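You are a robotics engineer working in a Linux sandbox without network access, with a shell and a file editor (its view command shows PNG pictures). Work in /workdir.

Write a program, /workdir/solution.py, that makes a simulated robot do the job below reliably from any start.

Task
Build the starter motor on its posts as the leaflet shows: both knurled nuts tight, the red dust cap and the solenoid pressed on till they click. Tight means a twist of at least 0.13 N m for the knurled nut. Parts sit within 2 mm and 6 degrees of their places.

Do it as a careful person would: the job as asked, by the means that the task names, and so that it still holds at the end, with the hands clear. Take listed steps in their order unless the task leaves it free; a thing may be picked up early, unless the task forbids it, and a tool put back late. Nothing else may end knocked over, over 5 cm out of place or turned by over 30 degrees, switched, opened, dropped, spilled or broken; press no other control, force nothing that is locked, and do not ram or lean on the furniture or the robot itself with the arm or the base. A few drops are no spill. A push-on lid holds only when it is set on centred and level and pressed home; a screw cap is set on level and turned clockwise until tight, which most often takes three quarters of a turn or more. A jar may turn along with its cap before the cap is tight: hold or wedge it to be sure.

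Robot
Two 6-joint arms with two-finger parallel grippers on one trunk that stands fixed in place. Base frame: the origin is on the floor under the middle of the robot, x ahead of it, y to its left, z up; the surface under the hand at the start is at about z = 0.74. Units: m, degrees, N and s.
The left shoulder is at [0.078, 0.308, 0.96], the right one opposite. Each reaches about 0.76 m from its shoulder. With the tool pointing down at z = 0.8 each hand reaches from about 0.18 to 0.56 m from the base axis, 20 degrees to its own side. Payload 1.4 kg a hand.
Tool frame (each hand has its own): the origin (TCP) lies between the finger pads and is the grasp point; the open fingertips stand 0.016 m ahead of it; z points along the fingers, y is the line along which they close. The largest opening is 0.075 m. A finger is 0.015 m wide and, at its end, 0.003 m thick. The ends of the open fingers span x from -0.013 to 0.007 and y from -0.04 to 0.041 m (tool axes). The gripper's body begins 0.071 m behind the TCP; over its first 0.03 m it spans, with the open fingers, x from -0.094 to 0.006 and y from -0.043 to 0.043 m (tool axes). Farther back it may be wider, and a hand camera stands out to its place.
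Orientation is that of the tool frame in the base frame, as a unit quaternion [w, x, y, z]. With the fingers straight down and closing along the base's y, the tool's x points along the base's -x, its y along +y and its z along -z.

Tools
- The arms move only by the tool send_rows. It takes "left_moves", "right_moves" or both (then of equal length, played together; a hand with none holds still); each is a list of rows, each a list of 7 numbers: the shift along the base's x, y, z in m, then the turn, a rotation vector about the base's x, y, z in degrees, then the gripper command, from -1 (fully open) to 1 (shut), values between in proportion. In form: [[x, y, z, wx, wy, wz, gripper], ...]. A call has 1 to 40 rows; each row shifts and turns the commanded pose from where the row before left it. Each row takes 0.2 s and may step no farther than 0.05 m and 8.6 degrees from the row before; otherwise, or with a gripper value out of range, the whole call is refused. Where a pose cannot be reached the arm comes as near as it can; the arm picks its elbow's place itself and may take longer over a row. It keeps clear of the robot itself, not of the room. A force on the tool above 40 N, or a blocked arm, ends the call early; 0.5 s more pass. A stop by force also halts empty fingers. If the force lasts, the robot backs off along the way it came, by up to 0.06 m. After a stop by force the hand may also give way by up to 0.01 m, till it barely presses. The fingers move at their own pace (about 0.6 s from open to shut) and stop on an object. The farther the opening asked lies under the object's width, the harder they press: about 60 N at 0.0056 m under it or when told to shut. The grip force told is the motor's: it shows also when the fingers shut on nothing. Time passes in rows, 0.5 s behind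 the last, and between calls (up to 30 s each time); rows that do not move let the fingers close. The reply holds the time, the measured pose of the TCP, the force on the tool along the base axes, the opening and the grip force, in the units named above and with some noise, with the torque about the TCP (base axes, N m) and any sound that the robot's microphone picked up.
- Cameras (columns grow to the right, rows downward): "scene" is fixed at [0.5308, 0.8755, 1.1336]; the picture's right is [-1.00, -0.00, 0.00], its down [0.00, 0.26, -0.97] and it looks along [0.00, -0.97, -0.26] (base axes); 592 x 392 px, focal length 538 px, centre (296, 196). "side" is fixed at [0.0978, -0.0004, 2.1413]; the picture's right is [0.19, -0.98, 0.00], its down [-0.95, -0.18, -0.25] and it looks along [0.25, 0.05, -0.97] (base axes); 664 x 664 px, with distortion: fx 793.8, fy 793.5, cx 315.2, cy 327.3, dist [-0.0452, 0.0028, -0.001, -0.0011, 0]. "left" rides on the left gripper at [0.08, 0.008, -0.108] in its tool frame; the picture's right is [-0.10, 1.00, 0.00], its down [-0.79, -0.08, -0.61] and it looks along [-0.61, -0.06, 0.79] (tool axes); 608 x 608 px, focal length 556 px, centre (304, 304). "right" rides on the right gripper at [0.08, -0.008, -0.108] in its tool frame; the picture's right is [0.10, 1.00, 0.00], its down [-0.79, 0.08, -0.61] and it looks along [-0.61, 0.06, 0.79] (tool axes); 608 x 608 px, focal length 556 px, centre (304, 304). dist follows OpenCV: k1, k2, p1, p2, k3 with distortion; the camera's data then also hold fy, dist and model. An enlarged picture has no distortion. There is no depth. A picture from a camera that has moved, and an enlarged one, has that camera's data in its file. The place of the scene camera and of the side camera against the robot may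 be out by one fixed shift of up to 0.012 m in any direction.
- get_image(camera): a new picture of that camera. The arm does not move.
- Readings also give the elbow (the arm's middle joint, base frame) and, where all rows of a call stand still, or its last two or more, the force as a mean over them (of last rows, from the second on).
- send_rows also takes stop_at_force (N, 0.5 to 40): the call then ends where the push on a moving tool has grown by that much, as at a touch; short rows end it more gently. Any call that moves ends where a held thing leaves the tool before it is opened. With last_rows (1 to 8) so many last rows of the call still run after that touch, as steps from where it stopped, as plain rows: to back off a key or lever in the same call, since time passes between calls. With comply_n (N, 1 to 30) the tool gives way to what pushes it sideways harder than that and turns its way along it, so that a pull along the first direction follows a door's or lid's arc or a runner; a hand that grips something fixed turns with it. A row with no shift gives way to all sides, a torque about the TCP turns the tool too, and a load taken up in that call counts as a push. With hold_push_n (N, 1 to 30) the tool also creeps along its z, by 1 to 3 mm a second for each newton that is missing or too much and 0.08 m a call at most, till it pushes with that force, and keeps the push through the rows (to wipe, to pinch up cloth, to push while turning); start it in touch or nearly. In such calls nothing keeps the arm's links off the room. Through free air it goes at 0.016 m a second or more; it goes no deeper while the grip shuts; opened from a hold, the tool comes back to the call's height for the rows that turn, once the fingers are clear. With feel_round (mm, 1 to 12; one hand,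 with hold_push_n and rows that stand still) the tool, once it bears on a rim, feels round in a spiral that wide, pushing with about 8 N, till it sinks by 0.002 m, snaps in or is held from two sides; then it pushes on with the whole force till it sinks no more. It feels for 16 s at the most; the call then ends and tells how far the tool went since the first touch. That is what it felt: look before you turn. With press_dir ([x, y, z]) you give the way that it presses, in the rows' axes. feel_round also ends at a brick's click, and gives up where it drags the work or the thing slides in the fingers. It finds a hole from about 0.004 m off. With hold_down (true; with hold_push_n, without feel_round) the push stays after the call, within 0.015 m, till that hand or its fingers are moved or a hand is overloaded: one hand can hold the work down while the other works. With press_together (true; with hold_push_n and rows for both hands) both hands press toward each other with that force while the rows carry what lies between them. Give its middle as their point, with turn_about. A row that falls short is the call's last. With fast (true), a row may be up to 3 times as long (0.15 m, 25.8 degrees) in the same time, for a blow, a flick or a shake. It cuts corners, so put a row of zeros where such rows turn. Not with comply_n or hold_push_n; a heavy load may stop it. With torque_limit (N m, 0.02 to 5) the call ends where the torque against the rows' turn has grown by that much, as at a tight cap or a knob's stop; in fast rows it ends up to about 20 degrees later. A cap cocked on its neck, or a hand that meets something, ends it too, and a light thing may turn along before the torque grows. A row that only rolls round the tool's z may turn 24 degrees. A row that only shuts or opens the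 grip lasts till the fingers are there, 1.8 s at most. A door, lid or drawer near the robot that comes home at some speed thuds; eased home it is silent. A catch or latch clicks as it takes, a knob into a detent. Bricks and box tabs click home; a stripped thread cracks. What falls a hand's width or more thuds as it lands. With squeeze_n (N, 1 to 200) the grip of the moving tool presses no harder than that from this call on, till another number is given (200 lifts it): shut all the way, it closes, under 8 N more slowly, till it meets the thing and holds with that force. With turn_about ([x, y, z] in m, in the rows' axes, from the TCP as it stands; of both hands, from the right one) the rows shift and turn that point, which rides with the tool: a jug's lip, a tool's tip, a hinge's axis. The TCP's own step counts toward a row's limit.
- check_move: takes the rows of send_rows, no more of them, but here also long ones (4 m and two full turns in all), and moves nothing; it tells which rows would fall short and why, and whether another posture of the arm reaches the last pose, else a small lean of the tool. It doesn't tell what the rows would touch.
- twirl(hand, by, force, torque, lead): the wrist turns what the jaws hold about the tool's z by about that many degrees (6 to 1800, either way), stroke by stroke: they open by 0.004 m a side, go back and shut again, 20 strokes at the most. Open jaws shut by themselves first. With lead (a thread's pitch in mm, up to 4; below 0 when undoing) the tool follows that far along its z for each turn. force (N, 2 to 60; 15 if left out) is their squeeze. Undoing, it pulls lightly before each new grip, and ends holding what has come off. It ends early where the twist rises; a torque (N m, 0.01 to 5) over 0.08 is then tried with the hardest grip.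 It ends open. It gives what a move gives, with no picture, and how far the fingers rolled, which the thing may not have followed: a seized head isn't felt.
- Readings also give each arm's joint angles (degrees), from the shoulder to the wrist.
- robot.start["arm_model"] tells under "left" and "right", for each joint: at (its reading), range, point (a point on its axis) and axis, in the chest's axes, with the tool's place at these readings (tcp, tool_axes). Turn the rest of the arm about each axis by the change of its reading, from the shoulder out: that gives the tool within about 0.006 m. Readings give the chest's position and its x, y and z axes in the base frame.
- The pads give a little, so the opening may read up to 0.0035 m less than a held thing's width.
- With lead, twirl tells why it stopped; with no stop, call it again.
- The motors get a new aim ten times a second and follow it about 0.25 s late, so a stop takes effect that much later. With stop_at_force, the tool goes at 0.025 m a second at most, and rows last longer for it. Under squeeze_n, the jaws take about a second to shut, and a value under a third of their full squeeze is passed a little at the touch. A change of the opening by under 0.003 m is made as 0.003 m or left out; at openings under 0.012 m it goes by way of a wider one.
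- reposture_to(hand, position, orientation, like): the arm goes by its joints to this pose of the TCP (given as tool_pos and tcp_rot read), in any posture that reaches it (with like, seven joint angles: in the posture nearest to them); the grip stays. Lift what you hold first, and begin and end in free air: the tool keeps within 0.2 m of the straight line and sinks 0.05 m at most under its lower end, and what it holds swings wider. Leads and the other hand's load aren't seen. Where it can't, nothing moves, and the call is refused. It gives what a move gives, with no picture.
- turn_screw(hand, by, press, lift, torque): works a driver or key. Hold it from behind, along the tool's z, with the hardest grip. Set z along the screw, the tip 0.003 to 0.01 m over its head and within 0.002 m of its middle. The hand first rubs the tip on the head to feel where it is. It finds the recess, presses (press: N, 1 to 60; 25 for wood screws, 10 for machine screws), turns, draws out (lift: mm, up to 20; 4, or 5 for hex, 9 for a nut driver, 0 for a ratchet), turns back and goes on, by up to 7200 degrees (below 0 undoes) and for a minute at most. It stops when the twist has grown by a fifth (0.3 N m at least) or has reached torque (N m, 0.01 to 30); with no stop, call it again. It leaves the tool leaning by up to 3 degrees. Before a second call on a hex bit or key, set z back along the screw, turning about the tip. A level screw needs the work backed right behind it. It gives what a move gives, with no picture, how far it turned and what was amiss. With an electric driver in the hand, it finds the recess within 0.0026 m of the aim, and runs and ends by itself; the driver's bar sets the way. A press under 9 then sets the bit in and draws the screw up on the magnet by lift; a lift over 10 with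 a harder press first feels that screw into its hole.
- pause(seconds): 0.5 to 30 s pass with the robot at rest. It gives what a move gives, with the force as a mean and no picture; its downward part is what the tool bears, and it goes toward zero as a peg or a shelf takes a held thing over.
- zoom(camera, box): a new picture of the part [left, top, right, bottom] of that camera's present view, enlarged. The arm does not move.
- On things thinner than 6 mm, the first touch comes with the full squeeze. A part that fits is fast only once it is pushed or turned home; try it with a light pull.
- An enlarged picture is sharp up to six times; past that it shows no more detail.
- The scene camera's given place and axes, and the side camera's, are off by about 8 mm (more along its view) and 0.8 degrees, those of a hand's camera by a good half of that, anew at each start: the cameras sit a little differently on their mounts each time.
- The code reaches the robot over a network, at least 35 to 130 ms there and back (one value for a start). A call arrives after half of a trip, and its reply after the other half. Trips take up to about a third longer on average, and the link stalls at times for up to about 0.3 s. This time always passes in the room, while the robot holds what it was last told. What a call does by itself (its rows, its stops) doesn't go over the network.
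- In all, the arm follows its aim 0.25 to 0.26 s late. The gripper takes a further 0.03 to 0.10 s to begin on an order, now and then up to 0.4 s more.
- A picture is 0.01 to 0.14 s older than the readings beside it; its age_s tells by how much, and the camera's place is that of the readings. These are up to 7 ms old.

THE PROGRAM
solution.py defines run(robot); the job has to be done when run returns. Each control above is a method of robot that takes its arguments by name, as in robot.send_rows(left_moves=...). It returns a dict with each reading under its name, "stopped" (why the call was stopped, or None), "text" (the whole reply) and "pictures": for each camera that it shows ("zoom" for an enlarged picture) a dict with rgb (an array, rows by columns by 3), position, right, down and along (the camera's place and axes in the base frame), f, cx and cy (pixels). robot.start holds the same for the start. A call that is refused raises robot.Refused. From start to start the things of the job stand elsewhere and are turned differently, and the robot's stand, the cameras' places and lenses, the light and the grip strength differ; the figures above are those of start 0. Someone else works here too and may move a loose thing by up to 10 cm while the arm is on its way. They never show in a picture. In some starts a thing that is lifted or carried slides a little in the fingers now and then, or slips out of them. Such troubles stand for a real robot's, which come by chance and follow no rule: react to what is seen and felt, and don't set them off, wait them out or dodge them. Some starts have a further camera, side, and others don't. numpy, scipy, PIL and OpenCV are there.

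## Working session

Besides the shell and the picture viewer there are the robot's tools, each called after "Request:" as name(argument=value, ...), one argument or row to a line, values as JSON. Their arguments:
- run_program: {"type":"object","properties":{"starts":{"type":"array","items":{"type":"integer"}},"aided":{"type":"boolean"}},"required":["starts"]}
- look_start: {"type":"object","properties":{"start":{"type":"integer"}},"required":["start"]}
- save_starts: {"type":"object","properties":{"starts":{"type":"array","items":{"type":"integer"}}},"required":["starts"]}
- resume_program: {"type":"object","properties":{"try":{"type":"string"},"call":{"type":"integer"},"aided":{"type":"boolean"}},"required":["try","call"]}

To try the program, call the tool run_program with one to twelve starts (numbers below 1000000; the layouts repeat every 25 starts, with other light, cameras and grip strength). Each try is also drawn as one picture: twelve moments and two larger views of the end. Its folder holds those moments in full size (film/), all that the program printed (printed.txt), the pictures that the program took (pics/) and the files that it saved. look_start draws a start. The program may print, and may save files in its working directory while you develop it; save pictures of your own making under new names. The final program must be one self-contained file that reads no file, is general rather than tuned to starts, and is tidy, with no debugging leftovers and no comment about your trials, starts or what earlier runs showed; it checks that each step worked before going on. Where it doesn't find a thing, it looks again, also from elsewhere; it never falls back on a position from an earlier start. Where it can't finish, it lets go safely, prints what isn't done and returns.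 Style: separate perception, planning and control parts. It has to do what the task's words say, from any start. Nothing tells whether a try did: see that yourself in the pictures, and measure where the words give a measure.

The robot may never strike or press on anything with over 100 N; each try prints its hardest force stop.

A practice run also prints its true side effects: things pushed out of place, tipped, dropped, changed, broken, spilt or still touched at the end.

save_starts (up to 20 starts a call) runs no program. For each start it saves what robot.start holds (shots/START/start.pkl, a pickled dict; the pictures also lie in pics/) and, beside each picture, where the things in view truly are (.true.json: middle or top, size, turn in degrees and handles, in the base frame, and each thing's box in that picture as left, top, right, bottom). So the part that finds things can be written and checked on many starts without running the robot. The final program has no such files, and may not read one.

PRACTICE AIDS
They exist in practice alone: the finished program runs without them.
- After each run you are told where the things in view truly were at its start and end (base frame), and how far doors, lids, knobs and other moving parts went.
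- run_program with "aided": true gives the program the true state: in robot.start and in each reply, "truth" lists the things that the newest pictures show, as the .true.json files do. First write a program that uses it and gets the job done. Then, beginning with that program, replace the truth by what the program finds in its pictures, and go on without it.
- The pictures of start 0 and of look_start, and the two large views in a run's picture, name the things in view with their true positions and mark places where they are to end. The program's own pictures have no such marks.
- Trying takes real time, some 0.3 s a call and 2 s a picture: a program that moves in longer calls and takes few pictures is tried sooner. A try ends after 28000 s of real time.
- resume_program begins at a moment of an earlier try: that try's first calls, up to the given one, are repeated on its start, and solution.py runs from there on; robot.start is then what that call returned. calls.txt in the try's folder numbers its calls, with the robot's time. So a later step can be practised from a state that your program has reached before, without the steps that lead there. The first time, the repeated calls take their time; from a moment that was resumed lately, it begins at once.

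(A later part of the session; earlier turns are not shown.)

View /workdir/scratch/ends.png

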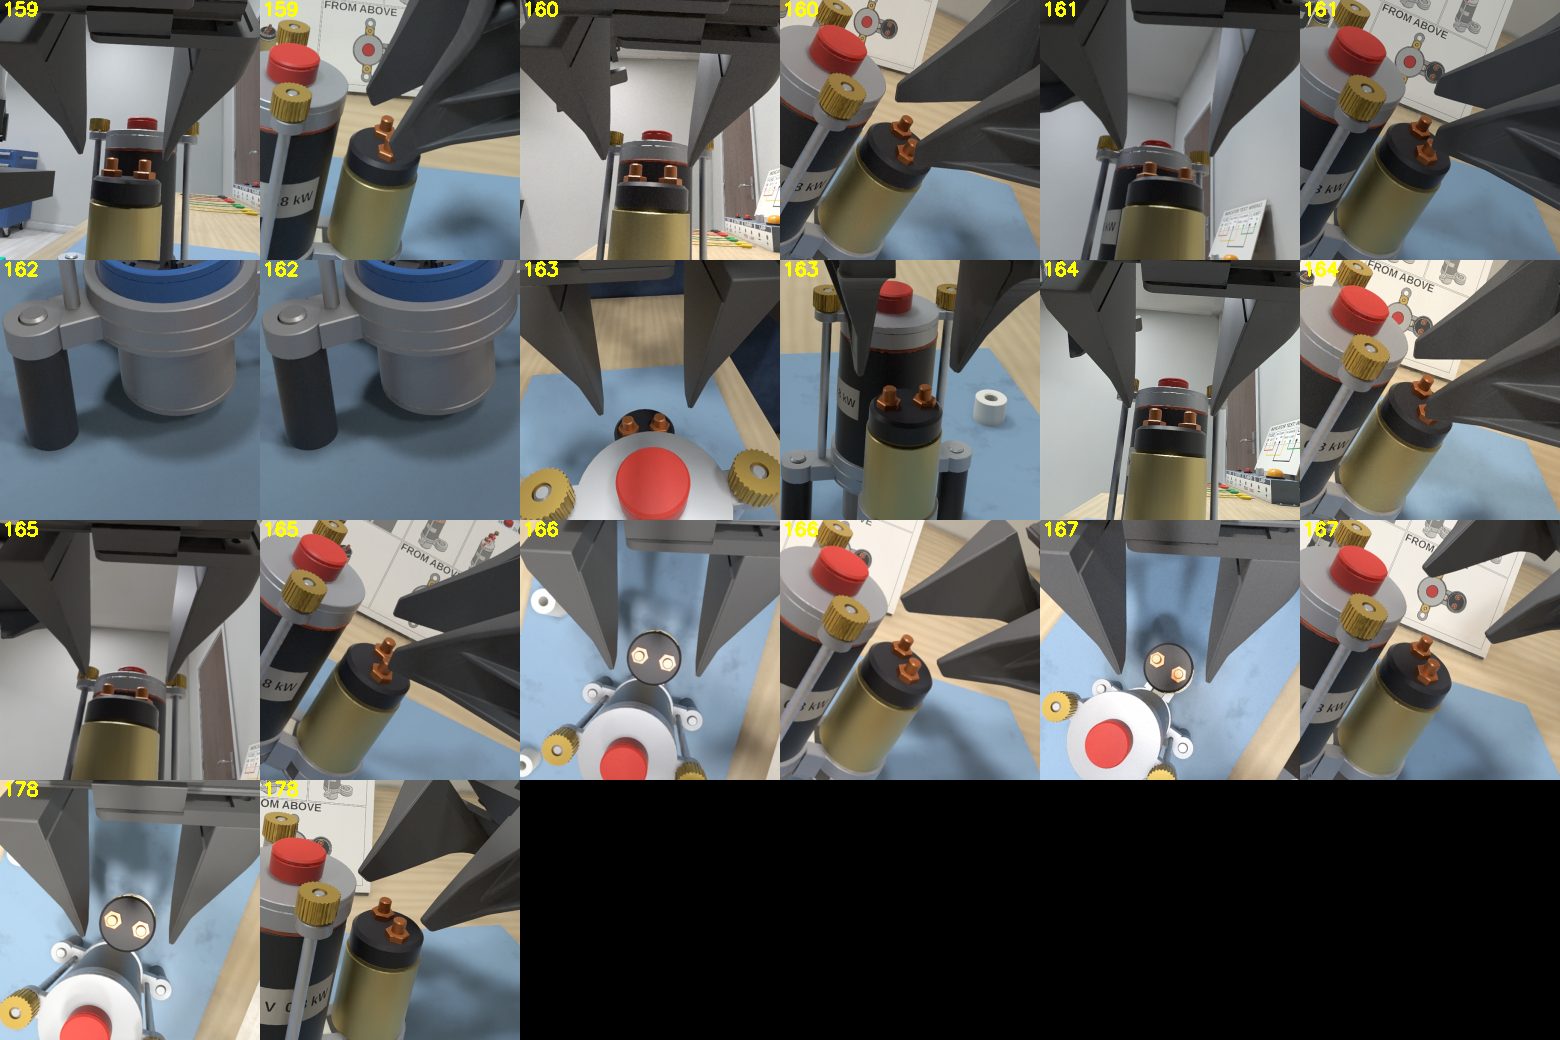

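View /workdir/runs/063_start162/film.png

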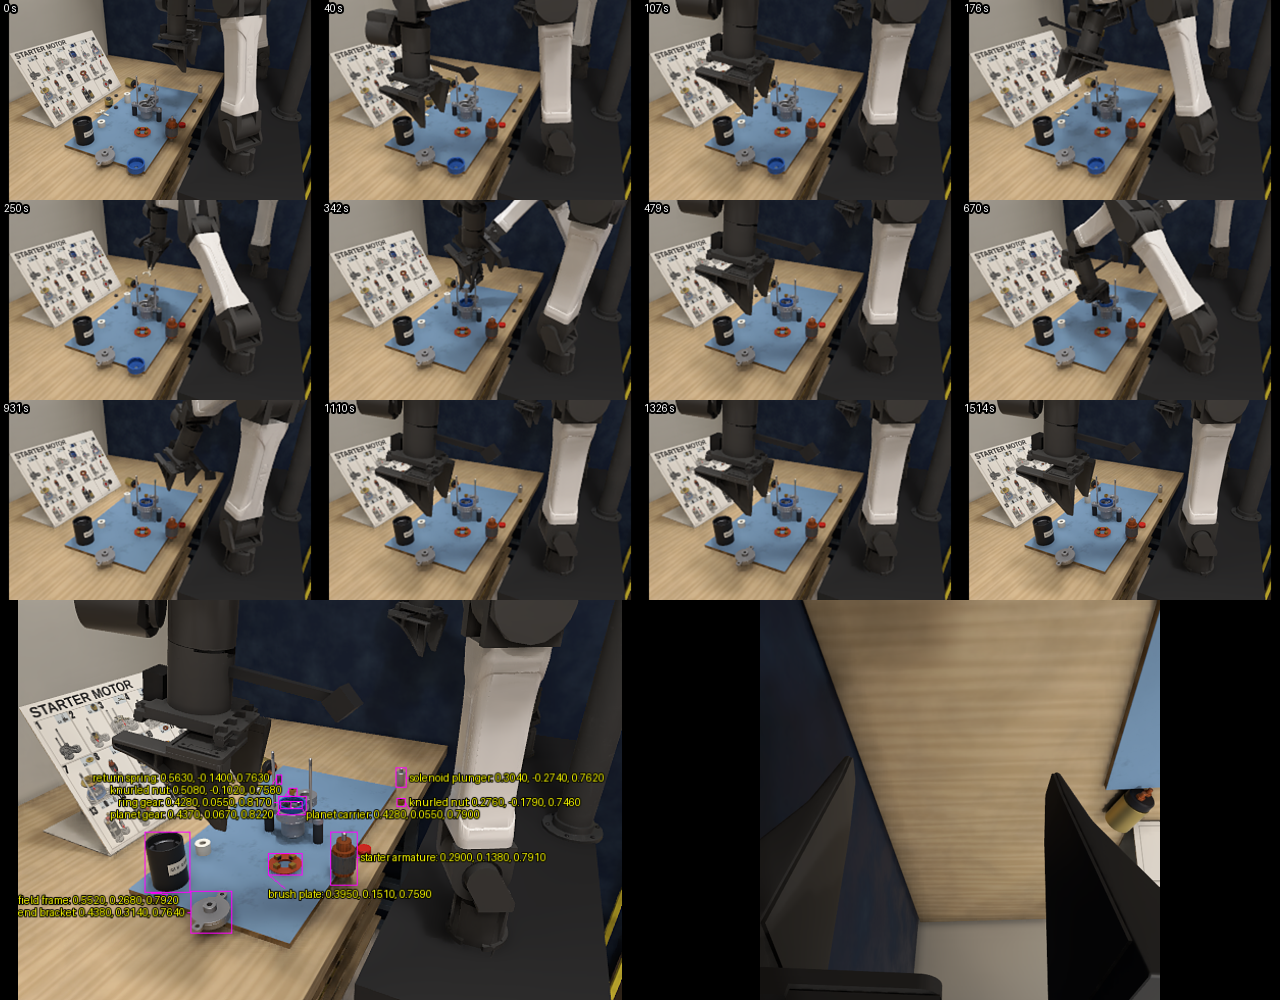

